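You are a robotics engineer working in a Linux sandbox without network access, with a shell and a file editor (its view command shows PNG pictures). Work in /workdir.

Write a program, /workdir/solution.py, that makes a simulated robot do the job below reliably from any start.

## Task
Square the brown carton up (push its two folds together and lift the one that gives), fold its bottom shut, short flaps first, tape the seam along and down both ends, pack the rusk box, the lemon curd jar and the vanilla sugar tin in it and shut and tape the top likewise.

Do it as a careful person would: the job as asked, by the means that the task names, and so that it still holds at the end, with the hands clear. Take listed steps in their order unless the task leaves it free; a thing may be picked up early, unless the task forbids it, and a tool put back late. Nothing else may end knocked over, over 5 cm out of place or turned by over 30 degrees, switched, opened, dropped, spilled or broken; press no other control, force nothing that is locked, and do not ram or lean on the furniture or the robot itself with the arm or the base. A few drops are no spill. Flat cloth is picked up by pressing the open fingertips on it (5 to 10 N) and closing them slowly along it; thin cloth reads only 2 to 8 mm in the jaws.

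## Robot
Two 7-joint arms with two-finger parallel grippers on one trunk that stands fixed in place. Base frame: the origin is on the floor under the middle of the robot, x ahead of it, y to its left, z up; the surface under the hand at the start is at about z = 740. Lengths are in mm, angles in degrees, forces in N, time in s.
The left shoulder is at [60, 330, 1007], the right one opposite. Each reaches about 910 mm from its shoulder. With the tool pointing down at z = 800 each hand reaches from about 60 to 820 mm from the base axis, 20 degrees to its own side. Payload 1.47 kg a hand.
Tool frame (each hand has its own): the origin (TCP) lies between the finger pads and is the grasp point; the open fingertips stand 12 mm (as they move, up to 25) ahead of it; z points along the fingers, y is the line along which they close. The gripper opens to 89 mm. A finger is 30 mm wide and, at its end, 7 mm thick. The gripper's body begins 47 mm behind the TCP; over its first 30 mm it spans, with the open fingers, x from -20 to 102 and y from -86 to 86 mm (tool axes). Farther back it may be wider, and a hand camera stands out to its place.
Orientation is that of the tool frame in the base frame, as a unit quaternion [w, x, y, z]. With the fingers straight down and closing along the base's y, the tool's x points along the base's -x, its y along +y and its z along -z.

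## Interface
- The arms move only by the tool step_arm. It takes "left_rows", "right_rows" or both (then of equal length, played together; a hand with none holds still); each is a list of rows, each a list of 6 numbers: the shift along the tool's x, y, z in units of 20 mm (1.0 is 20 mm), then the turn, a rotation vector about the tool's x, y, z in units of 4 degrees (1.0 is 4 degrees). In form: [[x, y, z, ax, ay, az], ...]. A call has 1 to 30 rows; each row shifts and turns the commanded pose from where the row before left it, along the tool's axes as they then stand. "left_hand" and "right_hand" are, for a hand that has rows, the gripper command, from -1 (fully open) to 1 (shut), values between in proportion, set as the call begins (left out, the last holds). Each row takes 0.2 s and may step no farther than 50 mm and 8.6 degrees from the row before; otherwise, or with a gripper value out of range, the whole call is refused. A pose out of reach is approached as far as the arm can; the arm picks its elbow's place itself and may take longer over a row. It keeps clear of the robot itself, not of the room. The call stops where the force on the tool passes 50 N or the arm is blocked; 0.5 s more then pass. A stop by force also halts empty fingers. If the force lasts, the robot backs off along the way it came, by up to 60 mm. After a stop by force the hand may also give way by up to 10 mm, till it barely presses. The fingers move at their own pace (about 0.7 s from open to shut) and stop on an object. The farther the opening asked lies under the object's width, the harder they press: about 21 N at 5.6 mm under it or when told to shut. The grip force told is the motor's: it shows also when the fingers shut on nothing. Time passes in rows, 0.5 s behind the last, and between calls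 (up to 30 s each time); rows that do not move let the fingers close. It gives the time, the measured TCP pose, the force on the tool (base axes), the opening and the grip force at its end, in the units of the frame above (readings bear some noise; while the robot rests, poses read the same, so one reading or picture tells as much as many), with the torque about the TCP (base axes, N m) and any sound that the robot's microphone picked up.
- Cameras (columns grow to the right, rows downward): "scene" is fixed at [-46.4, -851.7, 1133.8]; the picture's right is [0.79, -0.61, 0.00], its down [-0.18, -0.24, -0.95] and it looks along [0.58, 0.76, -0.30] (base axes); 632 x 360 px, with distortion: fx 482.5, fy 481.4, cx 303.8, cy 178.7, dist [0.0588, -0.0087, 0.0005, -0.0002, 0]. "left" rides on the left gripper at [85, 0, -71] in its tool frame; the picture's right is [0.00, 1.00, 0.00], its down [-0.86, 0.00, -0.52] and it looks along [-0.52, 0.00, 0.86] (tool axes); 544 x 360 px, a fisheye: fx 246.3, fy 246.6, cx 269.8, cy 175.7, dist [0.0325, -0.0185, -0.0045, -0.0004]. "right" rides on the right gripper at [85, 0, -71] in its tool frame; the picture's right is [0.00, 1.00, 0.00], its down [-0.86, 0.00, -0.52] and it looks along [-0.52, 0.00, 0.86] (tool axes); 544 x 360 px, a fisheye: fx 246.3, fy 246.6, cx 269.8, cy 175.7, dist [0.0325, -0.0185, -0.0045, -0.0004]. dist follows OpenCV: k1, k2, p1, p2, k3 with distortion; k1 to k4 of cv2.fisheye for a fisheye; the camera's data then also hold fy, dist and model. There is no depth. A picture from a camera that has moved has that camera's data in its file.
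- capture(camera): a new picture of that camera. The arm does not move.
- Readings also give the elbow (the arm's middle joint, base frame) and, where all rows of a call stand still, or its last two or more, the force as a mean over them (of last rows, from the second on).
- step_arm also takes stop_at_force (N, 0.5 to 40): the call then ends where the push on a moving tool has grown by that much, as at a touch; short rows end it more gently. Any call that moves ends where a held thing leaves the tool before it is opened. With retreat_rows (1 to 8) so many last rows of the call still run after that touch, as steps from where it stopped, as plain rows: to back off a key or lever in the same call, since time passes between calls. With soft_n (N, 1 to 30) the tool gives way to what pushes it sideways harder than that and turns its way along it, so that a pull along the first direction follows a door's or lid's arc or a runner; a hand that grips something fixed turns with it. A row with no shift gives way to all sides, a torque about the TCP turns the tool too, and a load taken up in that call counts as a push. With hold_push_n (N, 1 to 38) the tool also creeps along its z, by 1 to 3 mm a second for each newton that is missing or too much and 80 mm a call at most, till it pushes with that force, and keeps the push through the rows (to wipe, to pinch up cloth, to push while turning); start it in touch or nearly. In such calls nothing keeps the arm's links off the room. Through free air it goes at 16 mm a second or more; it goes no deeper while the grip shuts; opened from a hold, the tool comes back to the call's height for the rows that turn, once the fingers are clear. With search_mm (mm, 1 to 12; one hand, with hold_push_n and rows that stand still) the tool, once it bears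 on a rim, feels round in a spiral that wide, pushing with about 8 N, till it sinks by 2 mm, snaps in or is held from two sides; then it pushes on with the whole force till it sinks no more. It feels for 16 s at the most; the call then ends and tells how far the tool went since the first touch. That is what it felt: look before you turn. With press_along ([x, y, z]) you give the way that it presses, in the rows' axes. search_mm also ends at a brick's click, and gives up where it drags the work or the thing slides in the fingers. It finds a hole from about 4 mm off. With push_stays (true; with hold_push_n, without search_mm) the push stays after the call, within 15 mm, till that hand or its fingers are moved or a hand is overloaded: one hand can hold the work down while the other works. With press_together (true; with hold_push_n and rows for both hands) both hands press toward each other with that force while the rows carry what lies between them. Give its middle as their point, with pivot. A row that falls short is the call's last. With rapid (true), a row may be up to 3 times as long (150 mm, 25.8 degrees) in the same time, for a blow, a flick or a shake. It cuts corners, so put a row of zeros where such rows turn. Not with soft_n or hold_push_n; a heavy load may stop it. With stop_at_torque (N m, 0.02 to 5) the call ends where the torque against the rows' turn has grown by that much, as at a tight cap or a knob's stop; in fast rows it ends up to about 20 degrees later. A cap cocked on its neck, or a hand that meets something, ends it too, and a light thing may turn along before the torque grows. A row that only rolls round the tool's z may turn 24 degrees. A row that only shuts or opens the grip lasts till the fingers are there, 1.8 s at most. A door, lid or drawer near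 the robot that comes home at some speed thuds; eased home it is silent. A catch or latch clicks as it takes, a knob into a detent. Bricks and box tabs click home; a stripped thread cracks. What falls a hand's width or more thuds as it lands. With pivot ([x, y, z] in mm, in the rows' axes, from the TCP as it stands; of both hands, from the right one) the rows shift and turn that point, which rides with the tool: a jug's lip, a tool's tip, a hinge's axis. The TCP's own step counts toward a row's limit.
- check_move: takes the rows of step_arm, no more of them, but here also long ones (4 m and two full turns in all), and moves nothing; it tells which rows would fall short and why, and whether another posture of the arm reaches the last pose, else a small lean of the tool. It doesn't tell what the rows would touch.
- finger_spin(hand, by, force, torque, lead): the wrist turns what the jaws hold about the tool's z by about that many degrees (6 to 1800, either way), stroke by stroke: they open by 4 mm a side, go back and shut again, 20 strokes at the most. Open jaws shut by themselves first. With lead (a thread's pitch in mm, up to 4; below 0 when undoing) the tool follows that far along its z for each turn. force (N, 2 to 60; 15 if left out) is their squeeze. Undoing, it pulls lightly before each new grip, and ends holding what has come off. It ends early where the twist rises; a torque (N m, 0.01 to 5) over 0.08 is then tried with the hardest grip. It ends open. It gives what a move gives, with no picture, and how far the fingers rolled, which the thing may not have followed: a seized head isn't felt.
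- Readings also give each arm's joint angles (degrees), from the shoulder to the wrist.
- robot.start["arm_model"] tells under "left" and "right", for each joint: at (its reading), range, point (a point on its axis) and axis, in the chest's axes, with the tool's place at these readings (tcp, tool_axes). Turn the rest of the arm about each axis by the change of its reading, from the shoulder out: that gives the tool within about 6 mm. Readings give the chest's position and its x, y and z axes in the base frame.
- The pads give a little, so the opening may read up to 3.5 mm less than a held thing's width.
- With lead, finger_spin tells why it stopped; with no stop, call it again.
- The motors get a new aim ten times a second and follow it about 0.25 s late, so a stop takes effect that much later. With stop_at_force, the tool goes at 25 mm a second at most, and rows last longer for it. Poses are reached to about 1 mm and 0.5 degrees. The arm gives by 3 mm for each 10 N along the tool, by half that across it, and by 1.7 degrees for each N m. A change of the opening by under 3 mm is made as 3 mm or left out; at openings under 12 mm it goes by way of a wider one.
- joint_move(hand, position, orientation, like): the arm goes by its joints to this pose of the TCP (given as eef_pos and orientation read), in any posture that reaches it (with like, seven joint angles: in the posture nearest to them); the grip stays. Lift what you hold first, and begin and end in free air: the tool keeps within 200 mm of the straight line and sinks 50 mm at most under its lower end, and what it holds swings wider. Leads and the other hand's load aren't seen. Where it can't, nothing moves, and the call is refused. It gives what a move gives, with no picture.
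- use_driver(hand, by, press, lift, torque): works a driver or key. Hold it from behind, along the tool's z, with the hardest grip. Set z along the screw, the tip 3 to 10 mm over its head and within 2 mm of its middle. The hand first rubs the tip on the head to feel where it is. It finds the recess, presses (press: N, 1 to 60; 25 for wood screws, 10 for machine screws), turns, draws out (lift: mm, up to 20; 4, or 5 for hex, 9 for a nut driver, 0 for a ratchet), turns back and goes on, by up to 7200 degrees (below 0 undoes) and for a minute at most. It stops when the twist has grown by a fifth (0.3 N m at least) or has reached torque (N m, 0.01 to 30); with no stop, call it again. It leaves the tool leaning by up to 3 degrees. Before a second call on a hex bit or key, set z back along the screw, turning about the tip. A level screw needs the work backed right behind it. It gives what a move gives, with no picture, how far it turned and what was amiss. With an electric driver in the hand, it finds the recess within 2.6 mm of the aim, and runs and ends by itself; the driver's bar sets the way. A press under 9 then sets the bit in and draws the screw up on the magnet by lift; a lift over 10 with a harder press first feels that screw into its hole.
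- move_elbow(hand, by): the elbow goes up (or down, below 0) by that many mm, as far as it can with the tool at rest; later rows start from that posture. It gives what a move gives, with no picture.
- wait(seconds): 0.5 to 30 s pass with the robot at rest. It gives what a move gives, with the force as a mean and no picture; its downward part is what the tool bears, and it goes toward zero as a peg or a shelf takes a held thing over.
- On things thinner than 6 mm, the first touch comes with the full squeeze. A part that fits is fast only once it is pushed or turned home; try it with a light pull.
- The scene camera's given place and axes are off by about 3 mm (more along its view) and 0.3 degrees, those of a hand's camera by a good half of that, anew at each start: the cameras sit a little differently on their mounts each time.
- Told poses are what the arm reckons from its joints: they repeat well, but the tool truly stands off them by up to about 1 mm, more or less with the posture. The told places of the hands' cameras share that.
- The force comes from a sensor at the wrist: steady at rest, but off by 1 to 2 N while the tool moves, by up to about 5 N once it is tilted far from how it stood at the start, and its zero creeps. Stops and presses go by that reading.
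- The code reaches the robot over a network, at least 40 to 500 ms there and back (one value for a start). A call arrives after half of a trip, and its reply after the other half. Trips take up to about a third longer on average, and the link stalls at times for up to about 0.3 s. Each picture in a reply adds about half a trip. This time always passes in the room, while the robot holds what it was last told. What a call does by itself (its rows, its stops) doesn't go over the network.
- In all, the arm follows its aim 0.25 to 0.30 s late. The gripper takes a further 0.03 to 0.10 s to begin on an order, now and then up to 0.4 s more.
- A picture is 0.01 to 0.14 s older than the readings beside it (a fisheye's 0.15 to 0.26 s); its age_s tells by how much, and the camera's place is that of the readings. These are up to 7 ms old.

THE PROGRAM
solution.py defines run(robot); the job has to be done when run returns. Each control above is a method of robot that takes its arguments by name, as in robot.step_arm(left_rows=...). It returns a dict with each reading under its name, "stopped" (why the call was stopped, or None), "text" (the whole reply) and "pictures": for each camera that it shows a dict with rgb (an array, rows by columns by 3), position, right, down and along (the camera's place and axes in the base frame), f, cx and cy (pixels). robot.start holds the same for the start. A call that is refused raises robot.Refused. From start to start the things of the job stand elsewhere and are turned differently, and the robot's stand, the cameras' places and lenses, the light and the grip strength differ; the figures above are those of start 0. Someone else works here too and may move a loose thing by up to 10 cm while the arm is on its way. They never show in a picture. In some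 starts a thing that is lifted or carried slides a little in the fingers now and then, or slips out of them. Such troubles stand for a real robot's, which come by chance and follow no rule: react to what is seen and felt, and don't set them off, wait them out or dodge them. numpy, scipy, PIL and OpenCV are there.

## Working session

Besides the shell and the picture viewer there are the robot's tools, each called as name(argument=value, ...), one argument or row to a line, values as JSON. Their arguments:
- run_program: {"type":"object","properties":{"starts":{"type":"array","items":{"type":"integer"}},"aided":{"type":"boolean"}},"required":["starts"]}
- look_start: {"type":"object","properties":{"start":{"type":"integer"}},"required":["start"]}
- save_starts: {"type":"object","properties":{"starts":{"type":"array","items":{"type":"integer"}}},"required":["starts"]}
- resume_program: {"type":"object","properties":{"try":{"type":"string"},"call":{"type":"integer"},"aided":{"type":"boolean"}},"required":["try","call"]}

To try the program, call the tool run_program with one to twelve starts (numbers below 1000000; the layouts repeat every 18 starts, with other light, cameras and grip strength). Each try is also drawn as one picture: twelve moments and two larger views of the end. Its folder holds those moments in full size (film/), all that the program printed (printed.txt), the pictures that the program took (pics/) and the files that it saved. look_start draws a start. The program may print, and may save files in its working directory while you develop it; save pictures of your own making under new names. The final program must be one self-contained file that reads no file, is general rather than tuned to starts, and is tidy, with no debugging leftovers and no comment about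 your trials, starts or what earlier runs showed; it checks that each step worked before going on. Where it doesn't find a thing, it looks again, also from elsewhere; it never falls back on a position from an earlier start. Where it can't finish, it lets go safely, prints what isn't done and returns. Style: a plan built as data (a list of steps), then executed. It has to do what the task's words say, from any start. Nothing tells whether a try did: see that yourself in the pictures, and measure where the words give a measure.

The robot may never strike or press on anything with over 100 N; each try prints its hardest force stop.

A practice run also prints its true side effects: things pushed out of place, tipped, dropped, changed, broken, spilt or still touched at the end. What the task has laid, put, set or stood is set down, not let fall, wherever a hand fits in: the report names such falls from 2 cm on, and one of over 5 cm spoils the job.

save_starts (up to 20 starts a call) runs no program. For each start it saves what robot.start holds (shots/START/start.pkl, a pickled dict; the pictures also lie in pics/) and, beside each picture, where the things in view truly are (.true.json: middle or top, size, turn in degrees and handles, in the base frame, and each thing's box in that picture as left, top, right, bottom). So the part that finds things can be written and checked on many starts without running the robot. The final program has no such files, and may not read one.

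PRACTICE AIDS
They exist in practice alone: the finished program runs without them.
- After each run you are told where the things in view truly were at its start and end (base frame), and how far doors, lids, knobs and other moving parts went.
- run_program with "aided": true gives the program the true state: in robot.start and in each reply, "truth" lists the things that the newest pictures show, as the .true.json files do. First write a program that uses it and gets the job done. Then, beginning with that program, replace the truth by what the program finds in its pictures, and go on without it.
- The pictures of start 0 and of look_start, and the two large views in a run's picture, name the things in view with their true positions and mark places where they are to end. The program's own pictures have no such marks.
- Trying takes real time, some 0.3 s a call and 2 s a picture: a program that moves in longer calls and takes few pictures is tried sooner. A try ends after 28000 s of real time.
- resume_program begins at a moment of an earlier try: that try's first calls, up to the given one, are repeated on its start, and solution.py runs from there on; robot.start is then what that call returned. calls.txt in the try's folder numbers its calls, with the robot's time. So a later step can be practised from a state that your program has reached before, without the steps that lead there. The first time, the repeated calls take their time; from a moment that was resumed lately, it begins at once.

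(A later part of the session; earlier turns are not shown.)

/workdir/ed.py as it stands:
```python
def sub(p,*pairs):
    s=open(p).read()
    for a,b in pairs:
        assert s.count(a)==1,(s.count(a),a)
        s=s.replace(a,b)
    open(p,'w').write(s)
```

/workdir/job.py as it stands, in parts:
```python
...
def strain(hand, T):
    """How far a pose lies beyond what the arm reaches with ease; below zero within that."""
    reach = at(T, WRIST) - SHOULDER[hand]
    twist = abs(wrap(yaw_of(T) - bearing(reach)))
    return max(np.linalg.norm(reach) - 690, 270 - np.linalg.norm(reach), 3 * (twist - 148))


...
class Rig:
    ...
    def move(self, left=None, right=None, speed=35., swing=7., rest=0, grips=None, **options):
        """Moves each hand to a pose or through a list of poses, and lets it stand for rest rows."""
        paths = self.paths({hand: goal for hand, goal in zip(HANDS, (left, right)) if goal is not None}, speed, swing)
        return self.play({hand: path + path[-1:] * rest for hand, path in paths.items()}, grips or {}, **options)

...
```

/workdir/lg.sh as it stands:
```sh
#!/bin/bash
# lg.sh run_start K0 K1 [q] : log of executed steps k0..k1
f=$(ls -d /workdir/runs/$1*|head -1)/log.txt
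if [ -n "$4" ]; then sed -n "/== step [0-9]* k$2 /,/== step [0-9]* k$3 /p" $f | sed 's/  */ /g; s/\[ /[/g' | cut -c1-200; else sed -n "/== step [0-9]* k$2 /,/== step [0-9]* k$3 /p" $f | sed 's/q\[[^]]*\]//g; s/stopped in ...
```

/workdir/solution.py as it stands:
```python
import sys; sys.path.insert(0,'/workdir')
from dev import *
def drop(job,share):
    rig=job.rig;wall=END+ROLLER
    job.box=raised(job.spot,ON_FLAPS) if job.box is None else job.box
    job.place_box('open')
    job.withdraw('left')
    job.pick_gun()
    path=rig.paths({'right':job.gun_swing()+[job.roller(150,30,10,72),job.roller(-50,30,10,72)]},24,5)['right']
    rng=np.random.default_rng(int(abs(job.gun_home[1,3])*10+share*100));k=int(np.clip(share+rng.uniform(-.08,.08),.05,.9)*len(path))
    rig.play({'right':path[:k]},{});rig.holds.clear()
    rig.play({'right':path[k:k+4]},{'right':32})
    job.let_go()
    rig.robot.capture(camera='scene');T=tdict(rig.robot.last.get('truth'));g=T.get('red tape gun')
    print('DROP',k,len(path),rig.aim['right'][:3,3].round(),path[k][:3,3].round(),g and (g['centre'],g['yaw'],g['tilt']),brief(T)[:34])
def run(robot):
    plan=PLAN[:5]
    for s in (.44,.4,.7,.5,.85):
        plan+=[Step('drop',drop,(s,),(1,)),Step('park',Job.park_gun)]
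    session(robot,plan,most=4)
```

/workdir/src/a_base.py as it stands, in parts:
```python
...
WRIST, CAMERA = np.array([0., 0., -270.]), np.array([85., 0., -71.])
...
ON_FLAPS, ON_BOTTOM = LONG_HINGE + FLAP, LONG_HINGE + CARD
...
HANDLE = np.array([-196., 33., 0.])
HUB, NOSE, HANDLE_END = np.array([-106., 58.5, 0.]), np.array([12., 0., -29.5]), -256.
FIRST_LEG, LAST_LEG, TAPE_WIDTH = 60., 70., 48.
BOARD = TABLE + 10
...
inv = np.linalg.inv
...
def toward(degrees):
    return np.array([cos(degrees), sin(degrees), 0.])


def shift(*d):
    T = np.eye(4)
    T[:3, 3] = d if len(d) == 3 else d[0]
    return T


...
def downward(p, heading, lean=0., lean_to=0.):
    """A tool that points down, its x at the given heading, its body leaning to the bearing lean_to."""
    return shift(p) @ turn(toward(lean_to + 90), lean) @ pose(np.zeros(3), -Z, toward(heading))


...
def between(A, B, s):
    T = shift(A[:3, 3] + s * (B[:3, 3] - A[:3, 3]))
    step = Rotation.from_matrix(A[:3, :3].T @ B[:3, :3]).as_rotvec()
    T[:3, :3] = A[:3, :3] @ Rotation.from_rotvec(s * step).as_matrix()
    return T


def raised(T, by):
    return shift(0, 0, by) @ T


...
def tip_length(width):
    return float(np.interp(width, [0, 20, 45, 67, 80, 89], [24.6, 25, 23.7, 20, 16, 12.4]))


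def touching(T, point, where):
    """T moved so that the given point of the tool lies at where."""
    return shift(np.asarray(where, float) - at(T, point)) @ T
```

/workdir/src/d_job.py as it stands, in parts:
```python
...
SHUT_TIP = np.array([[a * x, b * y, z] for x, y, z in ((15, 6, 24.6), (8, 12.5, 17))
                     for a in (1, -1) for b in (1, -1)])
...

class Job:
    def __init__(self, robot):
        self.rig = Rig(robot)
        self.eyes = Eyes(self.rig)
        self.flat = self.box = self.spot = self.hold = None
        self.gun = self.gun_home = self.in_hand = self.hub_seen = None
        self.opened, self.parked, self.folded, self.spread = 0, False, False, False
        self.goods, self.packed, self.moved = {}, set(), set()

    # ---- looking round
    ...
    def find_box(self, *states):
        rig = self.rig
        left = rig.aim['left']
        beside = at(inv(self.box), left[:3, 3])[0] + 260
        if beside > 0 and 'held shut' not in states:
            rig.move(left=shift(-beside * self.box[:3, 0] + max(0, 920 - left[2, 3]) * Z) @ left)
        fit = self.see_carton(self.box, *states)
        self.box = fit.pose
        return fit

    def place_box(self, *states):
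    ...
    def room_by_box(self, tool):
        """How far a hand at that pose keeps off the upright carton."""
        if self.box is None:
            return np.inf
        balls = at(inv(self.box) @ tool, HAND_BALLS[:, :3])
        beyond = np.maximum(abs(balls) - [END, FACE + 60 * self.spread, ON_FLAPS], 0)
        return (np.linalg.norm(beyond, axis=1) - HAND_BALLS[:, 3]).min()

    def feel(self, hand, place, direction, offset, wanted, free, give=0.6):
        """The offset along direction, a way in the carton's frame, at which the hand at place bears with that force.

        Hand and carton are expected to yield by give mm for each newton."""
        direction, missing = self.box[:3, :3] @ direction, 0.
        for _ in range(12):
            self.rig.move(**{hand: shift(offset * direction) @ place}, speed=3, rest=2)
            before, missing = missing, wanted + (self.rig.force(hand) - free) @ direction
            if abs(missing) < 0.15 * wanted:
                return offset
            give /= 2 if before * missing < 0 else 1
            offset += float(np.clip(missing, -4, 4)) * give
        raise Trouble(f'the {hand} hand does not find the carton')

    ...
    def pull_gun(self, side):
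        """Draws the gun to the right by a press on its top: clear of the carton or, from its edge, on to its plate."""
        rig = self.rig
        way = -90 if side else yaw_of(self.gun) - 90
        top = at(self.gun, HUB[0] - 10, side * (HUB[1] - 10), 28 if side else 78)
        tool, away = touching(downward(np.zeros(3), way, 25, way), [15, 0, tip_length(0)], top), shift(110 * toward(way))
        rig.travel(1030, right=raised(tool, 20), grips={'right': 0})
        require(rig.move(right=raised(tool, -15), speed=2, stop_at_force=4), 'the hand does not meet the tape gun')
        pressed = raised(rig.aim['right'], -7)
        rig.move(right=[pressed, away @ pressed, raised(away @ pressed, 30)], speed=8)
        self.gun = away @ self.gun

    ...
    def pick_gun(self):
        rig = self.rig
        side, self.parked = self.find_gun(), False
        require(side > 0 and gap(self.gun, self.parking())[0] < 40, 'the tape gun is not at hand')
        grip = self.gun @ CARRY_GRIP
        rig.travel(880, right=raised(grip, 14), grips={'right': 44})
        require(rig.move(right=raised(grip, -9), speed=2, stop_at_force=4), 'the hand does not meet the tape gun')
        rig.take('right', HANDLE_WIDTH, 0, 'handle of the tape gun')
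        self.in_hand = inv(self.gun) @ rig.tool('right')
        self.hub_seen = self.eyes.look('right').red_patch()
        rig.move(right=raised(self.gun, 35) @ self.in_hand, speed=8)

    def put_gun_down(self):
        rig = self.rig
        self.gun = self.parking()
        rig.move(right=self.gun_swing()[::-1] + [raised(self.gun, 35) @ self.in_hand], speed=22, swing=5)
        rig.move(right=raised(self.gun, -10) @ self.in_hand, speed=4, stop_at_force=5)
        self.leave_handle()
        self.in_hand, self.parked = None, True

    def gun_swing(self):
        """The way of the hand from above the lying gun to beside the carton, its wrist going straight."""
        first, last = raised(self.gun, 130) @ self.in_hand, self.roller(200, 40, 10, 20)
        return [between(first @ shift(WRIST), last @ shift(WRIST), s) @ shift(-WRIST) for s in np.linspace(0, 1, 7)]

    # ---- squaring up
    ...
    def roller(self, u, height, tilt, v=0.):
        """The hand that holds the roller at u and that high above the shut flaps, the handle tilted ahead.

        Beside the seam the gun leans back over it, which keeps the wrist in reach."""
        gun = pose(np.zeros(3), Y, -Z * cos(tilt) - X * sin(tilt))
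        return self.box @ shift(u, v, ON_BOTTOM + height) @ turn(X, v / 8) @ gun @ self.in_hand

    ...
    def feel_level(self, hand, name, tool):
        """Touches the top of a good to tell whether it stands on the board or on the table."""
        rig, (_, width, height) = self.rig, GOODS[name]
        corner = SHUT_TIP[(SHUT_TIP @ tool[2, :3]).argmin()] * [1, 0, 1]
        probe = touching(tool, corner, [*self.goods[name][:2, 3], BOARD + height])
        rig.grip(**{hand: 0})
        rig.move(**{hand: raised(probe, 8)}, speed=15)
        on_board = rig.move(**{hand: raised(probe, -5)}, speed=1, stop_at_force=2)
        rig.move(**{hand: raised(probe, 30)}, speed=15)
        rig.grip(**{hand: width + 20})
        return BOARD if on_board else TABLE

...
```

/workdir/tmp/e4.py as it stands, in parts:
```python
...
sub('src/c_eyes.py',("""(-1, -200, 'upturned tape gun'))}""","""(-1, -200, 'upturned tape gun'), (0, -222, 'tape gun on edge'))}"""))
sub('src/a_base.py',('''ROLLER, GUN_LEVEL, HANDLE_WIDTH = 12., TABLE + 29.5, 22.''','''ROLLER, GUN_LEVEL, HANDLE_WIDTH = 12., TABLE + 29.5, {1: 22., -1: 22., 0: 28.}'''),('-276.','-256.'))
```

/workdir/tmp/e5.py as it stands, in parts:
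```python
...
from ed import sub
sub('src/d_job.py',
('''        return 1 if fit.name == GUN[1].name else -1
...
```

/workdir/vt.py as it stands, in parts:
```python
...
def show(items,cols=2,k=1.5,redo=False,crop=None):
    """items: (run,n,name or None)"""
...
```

```bash
cd /workdir; for r in 064_start8 064_start17 064_start4; do echo "#### $r"; sed -n '/== step 5 /,$p' runs/$r/log.txt | grep -E "^==|DROP|TROUBLE|While" | cut -c1-190; done; grep -A2 "TROUBLE" runs/064_start17/log.txt | head -4 | cut -c1-250
```

```text
#### 064_start8
== step 5 k5 (resume call 89) drop
DROP 16 37 [ 398. -500. 1026.] [ 485. -420. 1006.] ([422.0, -248.0, 767.0], -2.0, 176) [332.0, -84.0, 866.0] -93.0 90 bBf
== step 6 k6 (resume call 111) park
TROUBLE the right hand lost what it held | [885, 862, 369, 362, 59, 235] 0, 1.0, 0.0], [-0.0001, 0.0, 1.0]] heard: thud stopped in row 9 (right hand): the held thing left the tool; the comma
== step 6 k7 (resume call 172) park
== step 7 k8 (resume call 196) drop
DROP 12 37 [ 399. -502. 1026.] [ 530. -445.  954.] ([471.0, -411.0, 789.0], 1.0, 90) [349.0, -160.0, 866.0] -97.0 90 bB
== step 8 k9 (resume call 228) park
== step 9 k10 (resume call 261) drop
DROP 25 37 [ 398. -499. 1027.] [ 423. -357. 1155.] ([632.0, -494.0, 767.0], -146.0, 176) [386.0, -2.0, 866.0] -91.0 90 lBf=
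== step 10 k11 (resume call 281) park
TROUBLE the right hand lost what it held | [885, 863, 281, 59, 235]  0.0, 0.0], [0.0, 1.0, 0.0], [0.0, 0.0, 1.0]] stopped in row 23 (right hand): the held thing left the tool; the commanded 
== step 10 k12 (resume call 320) park
TROUBLE the right hand fell short by 20 mm and 0 degrees | [883, 842, 373, 378, 281, 59, 250] allow a turn about the tool's z of: [90.0, -260.0] chest position: [-0.1, 0.1, 1007.0] chest axe
== step 10 k13 (resume call 345) park
TROUBLE the right hand fell short by 20 mm and 0 degrees | [883, 842, 373, 378, 281, 59, 250] allow a turn about the tool's z of: [90.0, -260.0] chest position: [-0.1, 0.1, 1007.0] chest axe
== step 10 k14 (resume call 358) park
#### 064_start17
== step 5 k7 (resume call 105) drop
DROP 17 37 [ 398. -499. 1028.] [ 473. -422. 1023.] ([431.0, -394.0, 767.0], 11.0, 176) [349.0, -161.0, 866.0] -98.0 90 bB
== step 6 k8 (resume call 131) park
== step 7 k9 (resume call 188) drop
DROP 14 37 [ 398. -499. 1027.] [ 507. -446.  980.] ([420.0, -461.0, 769.0], -9.0, 0) [349.0, -161.0, 866.0] -98.0 90 bB
== step 8 k10 (resume call 208) park
== step 9 k11 (resume call 229) drop
DROP 27 37 [ 397. -498. 1025.] [ 444. -325. 1145.] ([325.0, -242.0, 769.0], -65.0, 0) [366.0, -94.0, 866.0] -87.0 90 bBf
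== step 10 k12 (resume call 248) park
== step 11 k13 (resume call 272) drop
TROUBLE the right hand lost what it held | [11, 59, 235] , 0.0, 0.0], [0.0, 1.0, 0.0], [0.0, 0.0, 1.0]] stopped in row 4 (right hand): the held thing left the tool; the commanded pose is now
== step 12 k14 (resume call 304) park
== step 13 k15 (resume call 343) drop
TROUBLE the right hand lost what it held | [11, 59, 235] 0.0001], [0.0, 1.0, 0.0], [0.0001, 0.0, 1.0]] stopped in row 15 (right hand): the held thing left the tool; the commanded pose is now
== step 14 k16 (resume call 363) park
== end; undone 0
#### 064_start4
== step 5 k5 (resume call 83) drop
DROP 17 38 [ 398. -502. 1028.] [ 474. -456. 1023.] ([352.0, -303.0, 772.0], 17.0, 112) [322.0, -66.0, 866.0] -130.0 90 bB
== step 6 k6 (resume call 107) park
TROUBLE the tape gun is nowhere to be seen | [879, 802, 1347, 49]  65.1, -12.2] right_elbow: [137.1, -338.1, 1294.1] chest position: [0.1, -0.0, 1006.9] chest axes: [[1.0, 0.0, 0.0], [0.0, 1
== step 6 k7 (resume call 131) park
TROUBLE the tape gun is nowhere to be seen | [879, 802, 1347, 49]  65.0, -12.8] right_elbow: [139.1, -336.0, 1293.9] chest position: [0.1, -0.0, 1006.9] chest axes: [[1.0, 0.0, 0.0], [0.0, 1
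== step 6 k8 (resume call 150) park
TROUBLE the tape gun is nowhere to be seen | [879, 802, 1347, 49]  64.6, -10.8] right_elbow: [136.0, -346.0, 1294.0] chest position: [0.1, -0.0, 1006.9] chest axes: [[1.0, 0.0, 0.0], [0.0, 1
== step 6 k9 (resume call 170) park
TROUBLE the tape gun is nowhere to be seen | [879, 802, 1347, 49]  64.8, -12.5] right_elbow: [137.0, -337.9, 1294.1] chest position: [0.1, -0.0, 1006.9] chest axes: [[1.0, 0.0, 0.0], [0.0, 1
== step 6 k10 (resume call 189) park
TROUBLE the fingers lost the fold of the carton | [1010, 49]  allow a turn about the tool's z of: [260.0, -90.0] chest position: [0.0, 0.1, 1007.1] chest axes: [[1.0, 0.0, 0.0], [0.0, 1.0, 0.0], [0.0, 0.0, 1.0]]
   TRUE bBf=0 btf=0 bw=178 fBf=0 ftf=0 lBf=0 ltf=0 lw=2 rusk box:[431.0, 275.0, 770.0]30.0,0 lemon curd jar:[464.0, 190.0, 772.0]27.0,0 vanilla sugar tin:[523.0, 119.0, 770.0]27.0,0 red tape gun:[698.0, -525.0, 769.0]5.0,0
   TRUE bBf=0 btf=0 bw=178 fBf=0 ftf=0 lBf=0 ltf=0 lw=2 rusk box:[431.0, 275.0, 770.0]30.0,0 lemon curd jar:[464.0, 190.0, 772.0]27.0,0 vanilla sugar tin:[523.0, 119.0, 770.0]27.0,0 red tape gun:[698.0, -525.0, 769.0]5.0,0
--
```

```bash
cd /workdir && ./lg.sh 064_start4 6 7 | cut -c1-130 | head -50
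```

```text
== step 6 k6 (resume call 107) park
 #109 s16 r:[366 -168 1191] F[0.2 0.5 0.2] w32 
 #110 t286 move0 r:[366 -167 1191] F[0.5 0.9 0.2] w32 
 SEE#112 ajar 0.33 [451 -162 866] -88 err [-9.4 84. 41.9] long=48 uneven=4 skew=-3 | bBf=0 fBf=0 lBf=0 lw=88 rBf=-0 0.9s
 SEE#112 shut 0.41 [400 -89 866] -127 err [-32. -2. 3.4] skew=3 | bBf=0 fBf=0 lBf=0 lw=88 rBf=-0 0.6s
 SEE#112 shorts in 0.38 [403 -92 866] -127 err [-31.9 2.6 3.3] left=80 right=74 skew=2 long=3 uneven=2 | bBf=0 fBf=0 lBf=0 lw=88 r
 SEE#112 open 0.51 [382 -116 866] -127 err [-0.3 2. 2.8] skew=3 long=3 | bBf=0 fBf=0 lBf=0 lw=88 rBf=-0 0.7s
 #113 s7 r:[318 -107 1193] F[0.4 0.8 0.4] w32 
 #114 t295 move0 r:[318 -108 1193] F[0.4 0.7 0.2] w32 
 SEE#116 ajar 0.37 [359 -107 866] -132 err [7.8 -21.9 -1.9] long=46 uneven=1 skew=5 | bBf=0 fBf=0 lBf=0 lw=88 rBf=-0 1.0s
 SEE#116 shut 0.41 [385 -83 866] -135 err [-27.5 -17.1 -5.4] skew=-6 | bBf=0 fBf=0 lBf=0 lw=88 rBf=-0 0.6s
 SEE#116 shorts in 0.38 [381 -119 866] -130 err [2.6 2.4 -0.1] left=38 right=43 skew=-1 long=1 uneven=1 | bBf=0 fBf=0 lBf=0 lw=88 
 SEE#116 open 0.53 [381 -115 866] -130 err [-0.8 0.3 0. ] skew=1 long=1 | bBf=0 fBf=0 lBf=0 lw=88 rBf=-0 0.7s
 #117 s7 r:[386 -330 1081] F[0.5 0.8 0.2] w32 
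 SEE#119 tape gun 0.05 [644 -369 770] -3 err [118.5 -97.8 -20. ] | 0.1s
 SEE#119 upturned tape gun 0.21 [463 -197 770] 27 err [-4.2 18.2 10.3] | 0.1s
 SEE#119 tape gun on edge 0.21 [535 -277 770] 8 err [41.1 22.3 -8.6] | 0.1s
 SEE#119 tape gun 0.05 [644 -369 770] -3 err [118.5 -97.8 -20. ] | 0.1s
 SEE#119 upturned tape gun 0.21 [463 -197 770] 27 err [-4.2 18.2 10.3] | 0.1s
 SEE#119 tape gun on edge 0.25 [446 -136 770] 54 err [-2.7 182.7 37. ] | 0.1s
 #120 s13 r:[386 -598 1081] F[0.3 0.5 0.3] w32 
 #121 t311 move0 r:[386 -598 1080] F[0.5 0.9 0.1] w32 
 SEE#123 tape gun 0.24 [579 -251 770] 29 err [91.3 33.9 12.3] | 0.1s
 SEE#123 upturned tape gun 0.26 [749 -790 770] -14 err [95.8 -632. -30.9] | 0.1s
 SEE#123 tape gun on edge 0.26 [509 -423 770] -14 err [-26.2 -110.6 -30.6] | 0.1s
 SEE#123 tape gun 0.28 [551 -228 770] 38 err [70.9 64.2 21.3] | 0.2s
 SEE#123 upturned tape gun 0.34 [354 -189 770] 66 err [-106.6 57.6 49.3] | 0.1s
 SEE#123 tape gun on edge 0.26 [509 -423 770] -14 err [-26.2 -110.6 -30.6] | 0.2s
 #124 s13 r:[614 -420 1082] F[0.5 0.9 0.1] w32 
 SEE#126 tape gun 0.01 [870 -450 770] -0 err [310.5 -241. -17.2] | 0.0s
 SEE#126 upturned tape gun 0.25 [886 -677 770] 11 err [259.9 -564.7 -6.3] | 0.1s
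 SEE#126 tape gun on edge 0.06 [875 -459 770] -6 err [312.5 -251.7 -22.7] | 0.0s
 SEE#126 tape gun 0.01 [870 -450 770] -0 err [310.5 -241. -17.2] | 0.0s
 SEE#126 upturned tape gun 0.27 [533 -890 770] -145 err [-139.9 -664.7 -162.4] | 0.1s
 SEE#126 tape gun on edge 0.16 [548 -586 770] 133 err [-37.1 -277. 116.4] | 0.1s
TROUBLE the tape gun is nowhere to be seen | [879, 802, 1347, 49] 65.1, -12.2] right_elbow: [137.1, -338.1, 1294.1] chest position
 TRUE [322, -66, 866.0] -130.0 90 bBf=0 btf=0 bw=92 lBf=0 rBf=-0 rusk box:[490, 55, 770.0]126,0 lemon curd jar:[571, 97, 772.0]123
 TRUE [322, -66, 866.0] -130.0 90 bBf=0 btf=0 bw=92 lBf=0 rBf=-0 rusk box:[490, 55, 770.0]126,0 lemon curd jar:[571, 97, 772.0]123
Could not park: the tape gun is nowhere to be seen.
 #129 s2 l:[400 500 1045] F[-0.4 0.3 -0.1] w46 r:[610 -420 1096] F[0.5 0.7 0. ] w32 
 #130 s7 l:[400 500 1029] F[-0.3 0.3 -0.2] w46 
 #131 s7 r:[400 -501 1029] F[0.6 0.6 0.3] w32 
== step 6 k7 (resume call 131) park
```

```bash
cd /workdir && python -c "
from vt import *
show([('064_start4',119,None),('064_start4',123,None),('064_start4',116,None),('064_start4',112,None)],2,1.3)
"; ./lg.sh 064_start8 6 7 | grep -v "SEE#" | cut -c1-130 | head -60
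```

```text
== step 6 k6 (resume call 111) park
 #113 s16 r:[361 -162 1192] F[0.3 -0.3 0.3] w32 
 #114 t250 move0 r:[361 -162 1192] F[0.4 -0.2 0.1] w32 
 #117 s7 r:[345 -80 1193] F[0.6 -0.2 0.2] w32 
 #118 t258 move0 r:[345 -80 1193] F[0.4 -0.1 -0.1] w32 
 #121 s13 r:[386 -330 1080] F[0.2 -0.3 -0.2] w32 
 #122 t268 move0 r:[386 -330 1081] F[0.4 -0.5 0.2] w32 
 #125 s7 r:[312 -163 1054] F[0.3 0. -0.1] w32 
 #128 s7 r:[336 -124 1094] F[0.3 0.2 0.1] w32 
 #131 s7 r:[285 -203 1133] F[0.4 0. -0.1] w32 
 #134 s13 r:[450 -241 1030] F[0.5 -0.1 0. ] w0 
 #135 s19 r:[450 -242 846] F[0.3 0. 0.3] w0 
 #136 s18 r:[450 -242 826] F[0.2 -0.2 1. ] w0 S 13 (right hand): the force on the tool changed by as much as was asked; the
 #137 s19 r:[449 -352 849] F[0.3 0.1 -0.6] w0 
 #138 s17 r:[312 -269 1054] F[0.4 -0.1 0.2] w0 
 #141 s7 r:[300 -330 1054] F[0.4 0. -0.3] w0 
 #144 s7 r:[360 -333 1031] F[0.2 -0.6 0.2] w50 
 #145 s21 r:[360 -334 831] F[0.1 -0.2 -0.3] w50 
 #148 s7 r:[358 -335 770] F[0.6 0.2 0.1] w50 
 #149 s1 r:[358 -334 770] F[0.4 0.2 0.2] w22 
 #150 s22 r:[635 -462 771] F[0.1 -0.5 -0.8] w22 
 #151 s1 r:[636 -462 772] F[0.4 -0.1 -0.1] w45 
 #152 s2 r:[635 -462 842] F[-0.2 -0.3 -0.7] w44 
 #153 s11 r:[577 -400 1053] F[0. -0.1 -0.6] w44 
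 #156 s7 r:[576 -465 1054] F[0.3 0.1 -0.5] w44 
 #159 s7 r:[586 -464 1031] F[0.5 0. -0.5] w50 
 #160 s21 r:[585 -465 831] F[0.3 -0.4 -0.2] w50 
 #163 s7 r:[584 -466 769] F[0.1 -0.1 0.1] w50 
 #164 s1 r:[583 -466 769] F[-0.9 0. -0.2] w22 
 #165 s30 r:[583 -466 1060] F[0.2 0.2 -4.7] w22 
 #166 s1 r:[583 -465 1070] F[0.2 -0.2 -4.5] w22 
 #167 s25 r:[587 -489 1071] F[-0.1 0.2 -0.4] w0 S 9 (right hand): the held thing left the tool; the commanded pose is now the
TROUBLE the right hand lost what it held | [885, 862, 369, 362, 59, 235] 0, 1, 0.0], [-0.0001, 0, 1.0]] heard: thud S 9 (right han
 TRUE [332, -84, 866.0] -93.0 90 bBf=0 rBf=-0 rw=91 rusk box:[620, 194, 770.0]-90,0 lemon curd jar:[531, 210, 772.0]-93,0 vanilla 
 TRUE [332, -84, 866.0] -93.0 90 bBf=0 rBf=-0 rtf=2 rw=91 rusk box:[620, 194, 770.0]-90,0 lemon curd jar:[531, 210, 772.0]-93,0 va
Could not park: the right hand lost what it held.
 #170 s2 l:[400 500 1045] F[0.2 0.1 0.2] w45 r:[587 -489 1086] F[0.2 -0.2 -0.5] w0 
 #171 s7 l:[400 500 1030] F[0.3 -0.2 0.3] w45 
 #172 s7 r:[399 -500 1030] F[0.2 -0.3 -0.2] w0 
== step 6 k7 (resume call 172) park
```

View /workdir/tmp/v.png

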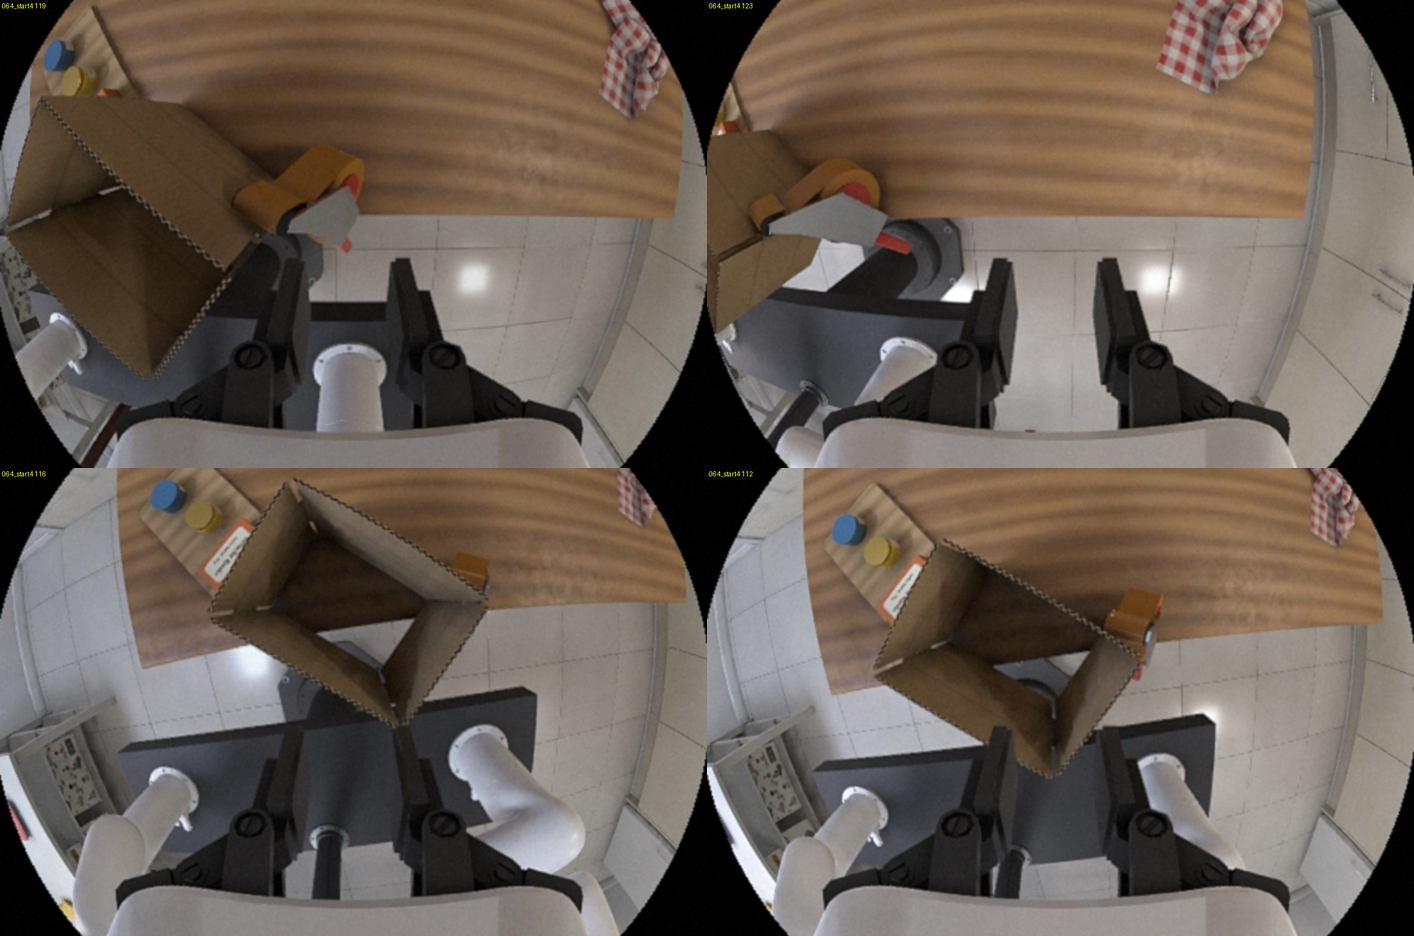

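```bash
cd /workdir && ./lg.sh 064_start8 11 12 | grep -v "SEE#" | cut -c1-130 | tail -16; ./lg.sh 064_start17 3 4 | cut -c1-170 | head -24; cat dry.py | head -60
```

```text
 #306 t653 move0 r:[734 -445 1030] F[-0.5 0. 0.2] w50 
 #307 s21 r:[734 -445 827] F[-0.2 0. -0.1] w50 
 #310 s6 r:[738 -443 770] F[-0.2 0.1 -0.3] w50 
 #311 s1 r:[738 -442 770] F[-0.4 0.4 -0.3] w22 
 #312 s30 r:[737 -445 1060] F[-0.5 0. -4.2] w22 
 #313 s1 r:[737 -445 1070] F[-0.1 0. -4.6] w22 
 #314 s11 r:[593 -544 1069] F[-0.2 -0.4 -4.5] w22 
 #315 s30 r:[855 -476 1019] F[-0.2 0.5 -0.5] w0 S 23 (right hand): the held thing left the tool; the commanded pose is now th
TROUBLE the right hand lost what it held | [885, 863, 281, 59, 235] 0, 0.0], [0, 1, 0.0], [0, 0, 1.0]] S 23 (right hand): the held
 TRUE [386, -2, 866.0] -91.0 90 lBf=0 lw=89 rusk box:[620, 194, 770.0]-90,0 lemon curd jar:[531, 210, 772.0]-93,0 vanilla sugar ti
 TRUE [386, -2, 866.0] -91.0 90 lBf=0 lw=89 rusk box:[620, 194, 770.0]-90,0 lemon curd jar:[531, 210, 772.0]-93,0 vanilla sugar ti
Could not park: the right hand lost what it held.
 #318 s2 l:[400 500 1045] F[-0.3 -0.1 0.4] w45 r:[845 -478 1029] F[-0.1 0.3 -0.1] w0 
 #319 s7 l:[400 500 1029] F[0. 0.1 0.4] w45 
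 #320 s25 r:[401 -501 1029] F[-0.6 -0.4 -0.3] w0 
== step 10 k12 (resume call 320) park
== step 3 k3 (resume call 37) square the carton up
 #40 s13 l:[450 -4 860] F[-0.2 0.2 -0.1] w60 r:[453 -419 860] F[-0.2 0.2 0. ] w60 
 #41 s10 l:[450 -5 764] F[0.1 0. -0.1] w60 r:[452 -419 765] F[-0.2 0.4 0.4] w60 
 #42 s2 l:[449 -6 762] F[0.4 0.5 1.2] w60 
 #43 s14 l:[456 -16 761] F[0.3 34.2 11.3] w62 r:[452 -413 765] F[1.9 -30.6 2.3] w60 
 #44 s16 l:[456 -16 761] F[0.4 -0.4 -0.2] w60 r:[453 -412 776] F[-0.4 0.2 -0.3] w60 S 6 (left hand): the held thing left the tool; the commanded pose 
 #45 s12 l:[450 -26 762] F[0. 0. 0.] w60 r:[452 -399 801] F[-0.2 0.2 -0.2] w60 
 #46 s7 l:[450 -14 763] F[0. 0.2 -0.2] w60 r:[451 -388 841] F[-0.1 0.1 -0.1] w60 
 #47 s24 l:[450 -9 766] F[-0.1 0.4 -0.3] w60 r:[451 -302 903] F[0.5 0. -0.1] w60 
 #48 s26 l:[450 -13 762] F[0.4 0.2 -0.2] w60 r:[452 -410 792] F[0. 0.2 0.1] w60 
 #49 s7 l:[450 -10 762] F[0.2 -0.1 0. ] w60 r:[452 -434 881] F[0. 0.3 -0.4] w60 
 #50 s4 l:[450 -12 763] F[0.3 0. 0. ] w60 r:[452 -364 872] F[0.1 -0.3 -0.2] w60 
 #51 s14 r:[451 -409 799] F[0.4 -0.3 -0.7] w60 
 #52 s5 l:[450 -15 763] F[0. 0.2 -0.2] w60 r:[452 -410 792] F[0.8 -1. -1.1] w60 
 #53 s30 l:[450 -9 766] F[0.1 0.2 -0.2] w60 r:[451 -304 903] F[0.2 -0.3 -0.3] w60 
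 #54 s17 l:[451 -3 795] F[-0.2 0.6 -0.3] w60 r:[450 -249 909] F[0. -0.1 0. ] w60 
TROUBLE the fingers lost the fold of the carton | [1010, 49] allow a turn about the tool's z of: [260, -90.0] chest position: [0, 0.1, 1007.1] chest a
 TRUE bBf=0 btf=0 bw=178 fBf=0 ftf=0 lBf=0 ltf=0 lw=2 rusk box:[431, 275, 770.0]30,0 lemon curd jar:[464, 190, 772.0]27,0 vanilla sugar tin:[523, 119,
 TRUE bBf=0 btf=0 bw=178 fBf=0 ftf=0 lBf=0 ltf=0 lw=2 rusk box:[431, 275, 770.0]30,0 lemon curd jar:[464, 190, 772.0]27,0 vanilla sugar tin:[523, 119,
Could not square the carton up: the fingers lost the fold of the carton.
 #57 s11 l:[451 7 1001] F[-0.3 0.6 -0.2] w60 r:[450 -250 1001] F[0. 0.1 0. ] w60 
 #58 s13 l:[399 502 1026] F[0.3 0.3 0.1] w60 
 #59 s13 r:[399 -501 1030] F[-0.4 0.1 -0.4] w60 
== step 2 k4 (resume call 59) slide the flat carton to where there is room
"""kinematic dry run of the plan on the 18 layouts: clearances and reach (dev only)"""
import sys,pickle,traceback
sys.path.insert(0,'/workdir')
import numpy as np,job as J,clear,lay,kin,dev
from job import *
def boxdist(P,T,half):
    Q=abs(at(inv(T),P))-half
    return (np.linalg.norm(np.maximum(Q,0),axis=1)+np.minimum(Q.max(1),0)).min()
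class Fake:
    class Refused(Exception): pass
    def __init__(s,n):
        s.start=pickle.load(open(f'/workdir/shots/{n}/start.pkl','rb'));s.T=lay.things(n);s.tag=''
        c=s.T['brown carton']['centre']
        s.T.setdefault('red tape gun',dict(centre=[460,c[1]-380,770],yaw=5))
        s.T.setdefault('carton leaflet',dict(centre=[c[0]+300,c[1]+200,873],yaw=-90))
class DryView:
    def __init__(s,job,w=0): s.job=job
    def red_patch(s): return np.zeros(3)
    def find(s,sought,guess,reach,swing):
        job=s.job;T=job.rig.robot.T;n=sought.name;pose=guess;score=1;fig={k:v[0] for k,v in sought.figures.items()}
        if n in GOODS:
            c=T[n];pose=frame(*c['centre'][:2],BOARD,c['yaw'])
            if reach==170 and job.last_packed==n: pose=guess
        elif n=='flat' and job.flat is None: c=T['brown carton'];pose=frame(*c['centre'][:2],TABLE,c['yaw'])
        elif n=='tape gun' and job.gun is None: c=T['red tape gun'];pose=frame(*c['centre'][:2],GUN_LEVEL,c['yaw'])@shift(141.5,-50.5,0)
        elif n in('upturned tape gun','half open','ajar') or n=='shut' and 'long' in job.now: score=0
        elif n=='spread flaps': score=0
        elif n=='spread': score=1 if job.spread else 0
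        elif n=="open": score=0 if job.spread or "short" in job.now and job.rig.aim["left"][2,3]<1100 and job.rig.width("left")<5 else 1.2
        return Fit(n,pose,fig,score)
def twist(h,T,q):
    axis=np.cross(-Z,T[:3,2]);tilt=axis/(np.linalg.norm(axis)+1e-9)*np.arccos(np.clip(-T[2,2],-1,1))
    t=-SIDE[h]*(bearing(Rotation.from_rotvec(-tilt).apply(T[:3,0]))-bearing(at(T,0,0,-200)-SHOULDER[h]))
    q=q.copy();q[6]+=wrap(t-q[6]);return q
def links(h,T,swivel):
    S=SHOULDER[h];W=at(T,0,0,-270);d=np.linalg.norm(W-S);a=(W-S)/d;l1,l2=298,min(425,max(400,d-290));p=(d*d+l1*l1-l2*l2)/2/d
    up=unit(Z-a*a[2]);E=S+p*a+np.sqrt(max(l1*l1-p*p,0))*(cos(swivel)*up+sin(swivel)*np.cross(a,up))
    pts=[S,E,W,at(T,0,0,-100)];return np.vstack([np.linspace(a,b,12) for a,b in zip(pts,pts[1:])])
def armgap(T):
    return min(np.linalg.norm(links('left',T['left'],-s)[:,None]-links('right',T['right'],s)[None],axis=-1).min() for s in (-15,0))
def dry(n,plan,only=None):
    R=Fake(n);job=J.Job(R);rig=job.rig;rig.picture=lambda h:job;J.View=DryView;job.spread=False;job.last_packed=None;bend=job.bend_long_flaps
    def bent(a,b,c): bend(a,b,c);job.spread=b<-50
    job.bend_long_flaps=bent;rig.reading=dict(R.start)
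    arms={h:kin.Arm(R.start,h) for h in HANDS};q={h:arms[h].q0.copy() for h in HANDS};W={h:89 for h in HANDS}
    rig.tool=lambda h:rig.aim[h];rig.joints=lambda h:q[h];rig.width=lambda h:W[h];rig.force=lambda h:np.zeros(3);rig.torque=lambda h:np.zeros(3)
    J.require=lambda c,m:None
    job.feel=lambda hand,place,d,o,w,f,g=0:(rig.move(**{hand:shift(o*(job.box[:3,:3]@d))@place}),o)[1]
    worst={};st=dict(step='',rows=0,travel=False);tr=rig.travel
    def travel(*a,**k):
        st['travel']=True
        try: return tr(*a,**k)
        finally: st['travel']=False
    rig.travel=travel
    def note(kind,val,limit):
        if val<limit:
            f=[x for x in traceback.extract_stack() if x.filename.endswith('job.py') and x.name not in('move','travel','play','grip')]
            key=(st['step'],kind,f[-1].name+':'+str(f[-1].lineno) if f else '');worst[key]=min(worst.get(key,1e9),val)
    L=R.T['carton leaflet'];LT=frame(*L['centre'][:2],740,L['yaw'])@shift(0,-96,0)@turn(X,-27)@shift(0,0,148)
    def play(paths,grips,**o):
```

```bash
cd /workdir && python - <<'E'
from ed import sub
sub('src/a_base.py',("-29.5]), -256.","-29.5]), -246."))
sub('src/d_job.py',('''        """The way of the hand from above the lying gun to beside the carton, its wrist going straight."""
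        first, last = raised(self.gun, 130) @ self.in_hand, self.roller(200, 40, 10, 20)
        return [between(first @ shift(WRIST), last @ shift(WRIST), s) @ shift(-WRIST) for s in np.linspace(0, 1, 7)]
''','''        """The hand's way from the lying gun to above the carton's end. The gun rears up with its nose near the table."""
        first = raised(self.gun, 30)
        last = self.roller(255, first[2, 3] - self.box[2, 3] - ON_BOTTOM, 10, 64) @ inv(self.in_hand)
        return [between(first, last, s) @ self.in_hand for s in np.linspace(0, 1, 7)] + [self.roller(240, 35, 10, 64)]
'''),
("""        rig.move(right=raised(self.gun, 35) @ self.in_hand, speed=8)
""","""        rig.move(right=self.gun_swing()[0], speed=8)
"""),
("self.gun_swing()[::-1] + [raised(self.gun, 35) @ self.in_hand]","self.gun_swing()[::-1]"),
("""    def feel(self, hand, place""","""    def awkward(self, tool):
        \"\"\"The cost of a pose for the right hand: for straining the arm and for coming near the carton.\"\"\"
        return max(-10, strain('right', tool)) + 2 * max(0, 5 - self.room_by_box(tool))

    def feel(self, hand, place"""),
("""        rig = self.rig

        def cost(option):
            grip, goal = option
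            return (max(-10, strain('right', self.gun @ grip), strain('right', goal @ grip))
                    + 2 * max(0, 5 - self.room_by_box(self.gun @ grip)))
        grips = [downward([x, side * HANDLE[1], 0], heading, lean) for lean in (0, 14) for heading in headings for x in spots]
        grip, goal = min(itertools.product(grips, goals), key=cost)
""","""        rig = self.rig
        grips = [downward([x, side * HANDLE[1], 0], heading, lean) for lean in (0, 14) for heading in headings for x in spots]
        grip, goal = min(itertools.product(grips, goals),
                         key=lambda pair: max(self.awkward(self.gun @ pair[0]), strain('right', pair[1] @ pair[0])))
"""),
("""        tool, away = touching(downward(np.zeros(3), way, 25, way), [15, 0, tip_length(0)], top), shift(110 * toward(way))
""","""        away = shift(110 * toward(way))
        tool = min((fingertips_on(downward(np.zeros(3), way, 25, lean_to), top) for lean_to in (way, -140, -170)),
                   key=lambda T: max(self.awkward(T), self.awkward(away @ T)))
"""),
("""        corner = SHUT_TIP[(SHUT_TIP @ tool[2, :3]).argmin()] * [1, 0, 1]
        probe = touching(tool, corner, [*self.goods[name][:2, 3], BOARD + height])
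""","""        probe = fingertips_on(tool, [*self.goods[name][:2, 3], BOARD + height])
"""),
("""class Job:
""",'''def fingertips_on(tool, point):
    """The hand, turned like tool, with the lowest part of its shut fingertips at the point."""
    heights = SHUT_TIP @ tool[2, :3]
    return touching(tool, SHUT_TIP[heights < heights.min() + 0.5].mean(0), point)


class Job:
'''))
E
./build.sh; sed -n 60,100p dry.py; timeout 550 python dry.py 4 8 13 16 2>&1 | cut -c1-200 | tail -50
```

```text
    def play(paths,grips,**o):
        cnt=len(next(iter(paths.values())));st['rows']+=cnt+3*(1+cnt//30);W.update(grips)
        for k in [*range(1,cnt,2),cnt-1]:
            T={h:paths[h][k] if h in paths else rig.aim[h] for h in HANDS}
            note('hands',clear.hands(T['left'],W['left'],T['right'],W['right']),12)
            note('arms',armgap(T),150)
            for h in paths:
                P=at(T[h],clear.outline(int(W[h]/5)*5))
                if h=='right' and job.in_hand is not None:
                    G=at(T['right']@inv(job.in_hand),clear.GUN);P=np.vstack([P,G])
                    note('gun-left',clear.tree(int(W['left']/5)*5).query(at(inv(T['left']),G))[0].min(),12)
                q[h]=twist(h,T[h],q[h]);R_=np.linalg.norm(at(T[h],0,0,-270)-SHOULDER[h])
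                note(h+' reach',700-R_,0);note(h+' near',R_-275,0)
                note(h+' j7',158-abs(q[h][6]),0)
                note(h+' table',P[:,2].min()-740,-9 if 'tape' in st['step'] or 'gun' in st['step'] else -.5);note(h+' leaflet',boxdist(P,LT,[210,3,150]),20)
                for name,G in job.goods.items():
                    if name not in st['step'] and name not in job.packed: note(h+' '+name,boxdist(P,G@shift(0,0,21),np.array(GOODS[name])/2*[.9,.9,1]),6)
                if job.gun is not None and job.in_hand is None and 'gun' not in st['step'] and 'tape' not in st['step']:
                    note(h+' gun',clear.tree(int(W[h]/5)*5).query(at(inv(T[h])@job.gun,clear.GUN))[0].min(),15)
                if (st['travel'] or job.in_hand is not None and h=='right' and cnt>55) and job.box is not None and k<cnt-4 and k>3:
                    z=job.box[2,3]-740;half=[END,ON_FLAPS,FACE] if abs(z-FACE)<1 else [END,FACE,ON_BOTTOM if st.get('shut') else ON_FLAPS]
                    note(h+' box',boxdist(P,job.box,half),8)
        for h in paths: rig.aim[h]=paths[h][-1]
        return False
    rig.play=play;rig.tuck_elbow=rig.untangle=lambda h:None;rig.release=lambda h,w:W.update({h:w});rig.take=lambda h,w,o,n:(W.update({h:w}),setattr(job,'last_packed',n))
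    for i,s in enumerate(plan):
        nm=s.action.__name__;job.now=nm;st['step']=f'{i} {nm} '+' '.join(a for a in s.arguments if isinstance(a,str));st['shut']=nm in('lay_tape','leave_tape','check_tape','return_gun','withdraw') or s.arguments[:1]==('shut',)
        try: s.action(job,*s.arguments)
        except Trouble as e: print(n,st['step'],'TROUBLE',e,[x.lineno for x in traceback.extract_tb(e.__traceback__)],[rig.aim[h][:3,3].round() for h in HANDS],[q[h].round() for h in HANDS]);break
    return worst,st['rows']*.2,job
if __name__=='__main__':
    allw={}
    for n in [int(a) for a in sys.argv[1:]] or range(18):
        w,t,job=dry(n,J.PLAN);print(n,job.spot[:2,3].round(),f'{t:.0f}s',end=' | ',flush=True)
        for k,v in w.items(): allw.setdefault(k,[]).append((round(v),n))
    print()
    for k,v in sorted(allw.items(),key=lambda x:int(x[0][0].split()[0]))[:70]: print(*k,sep=' | ',end=' ');print(len(v),sorted(v)[:4])
4 [ 428. -177.] 734s | 8 [ 425. -170.] 733s | 13 [ 425. -170.] 736s | 16 [ 425. -292.] 728s | 
0 survey  | right j7 | cross:362 1 [(-3, 4)]
3 square_up  | left table | push_open:996 4 [(-1, 4), (-1, 8), (-1, 13), (-1, 16)]
3 square_up  | left table | both:992 4 [(-1, 4), (-1, 8), (-1, 13), (-1, 16)]
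8 lay_tape  | arms | lay_tape:1208 2 [(137, 16), (149, 4)]
8 lay_tape  | arms | lay_tape:1210 4 [(122, 16), (138, 4), (141, 8), (141, 13)]
8 lay_tape  | arms | lay_tape:1214 4 [(129, 16), (146, 4), (149, 8), (149, 13)]
8 lay_tape  | arms | lay_tape:1215 2 [(130, 16), (148, 4)]
8 lay_tape  | arms | lay_tape:1217 1 [(140, 16)]
9 leave_tape  | right table | put_gun_down:921 4 [(-18, 4), (-18, 8), (-18, 13), (-18, 16)]
12 roll shut on its side | left near | approach:378 2 [(0, 8), (0, 13)]
13 roll on its side open | right near | carry:1058 2 [(-7, 8), (-7, 13)]
15 pack rusk box | arms | cross:362 1 [(114, 13)]
15 pack rusk box | arms | approach:378 1 [(123, 13)]
23 leave_tape  | right table | put_gun_down:921 4 [(-18, 4), (-18, 8), (-18, 13), (-18, 16)]
```

```bash
cd /workdir && sed -i 's/for s in (.44,.4,.7,.5,.85):/for s in (.3,.2,.42,.5,.6,.7):/; s/rng.uniform(-.08,.08)/rng.uniform(-.04,.04)/' solution.py && cp solution.py tmp/droptest.py
```

```text
(no output)
```

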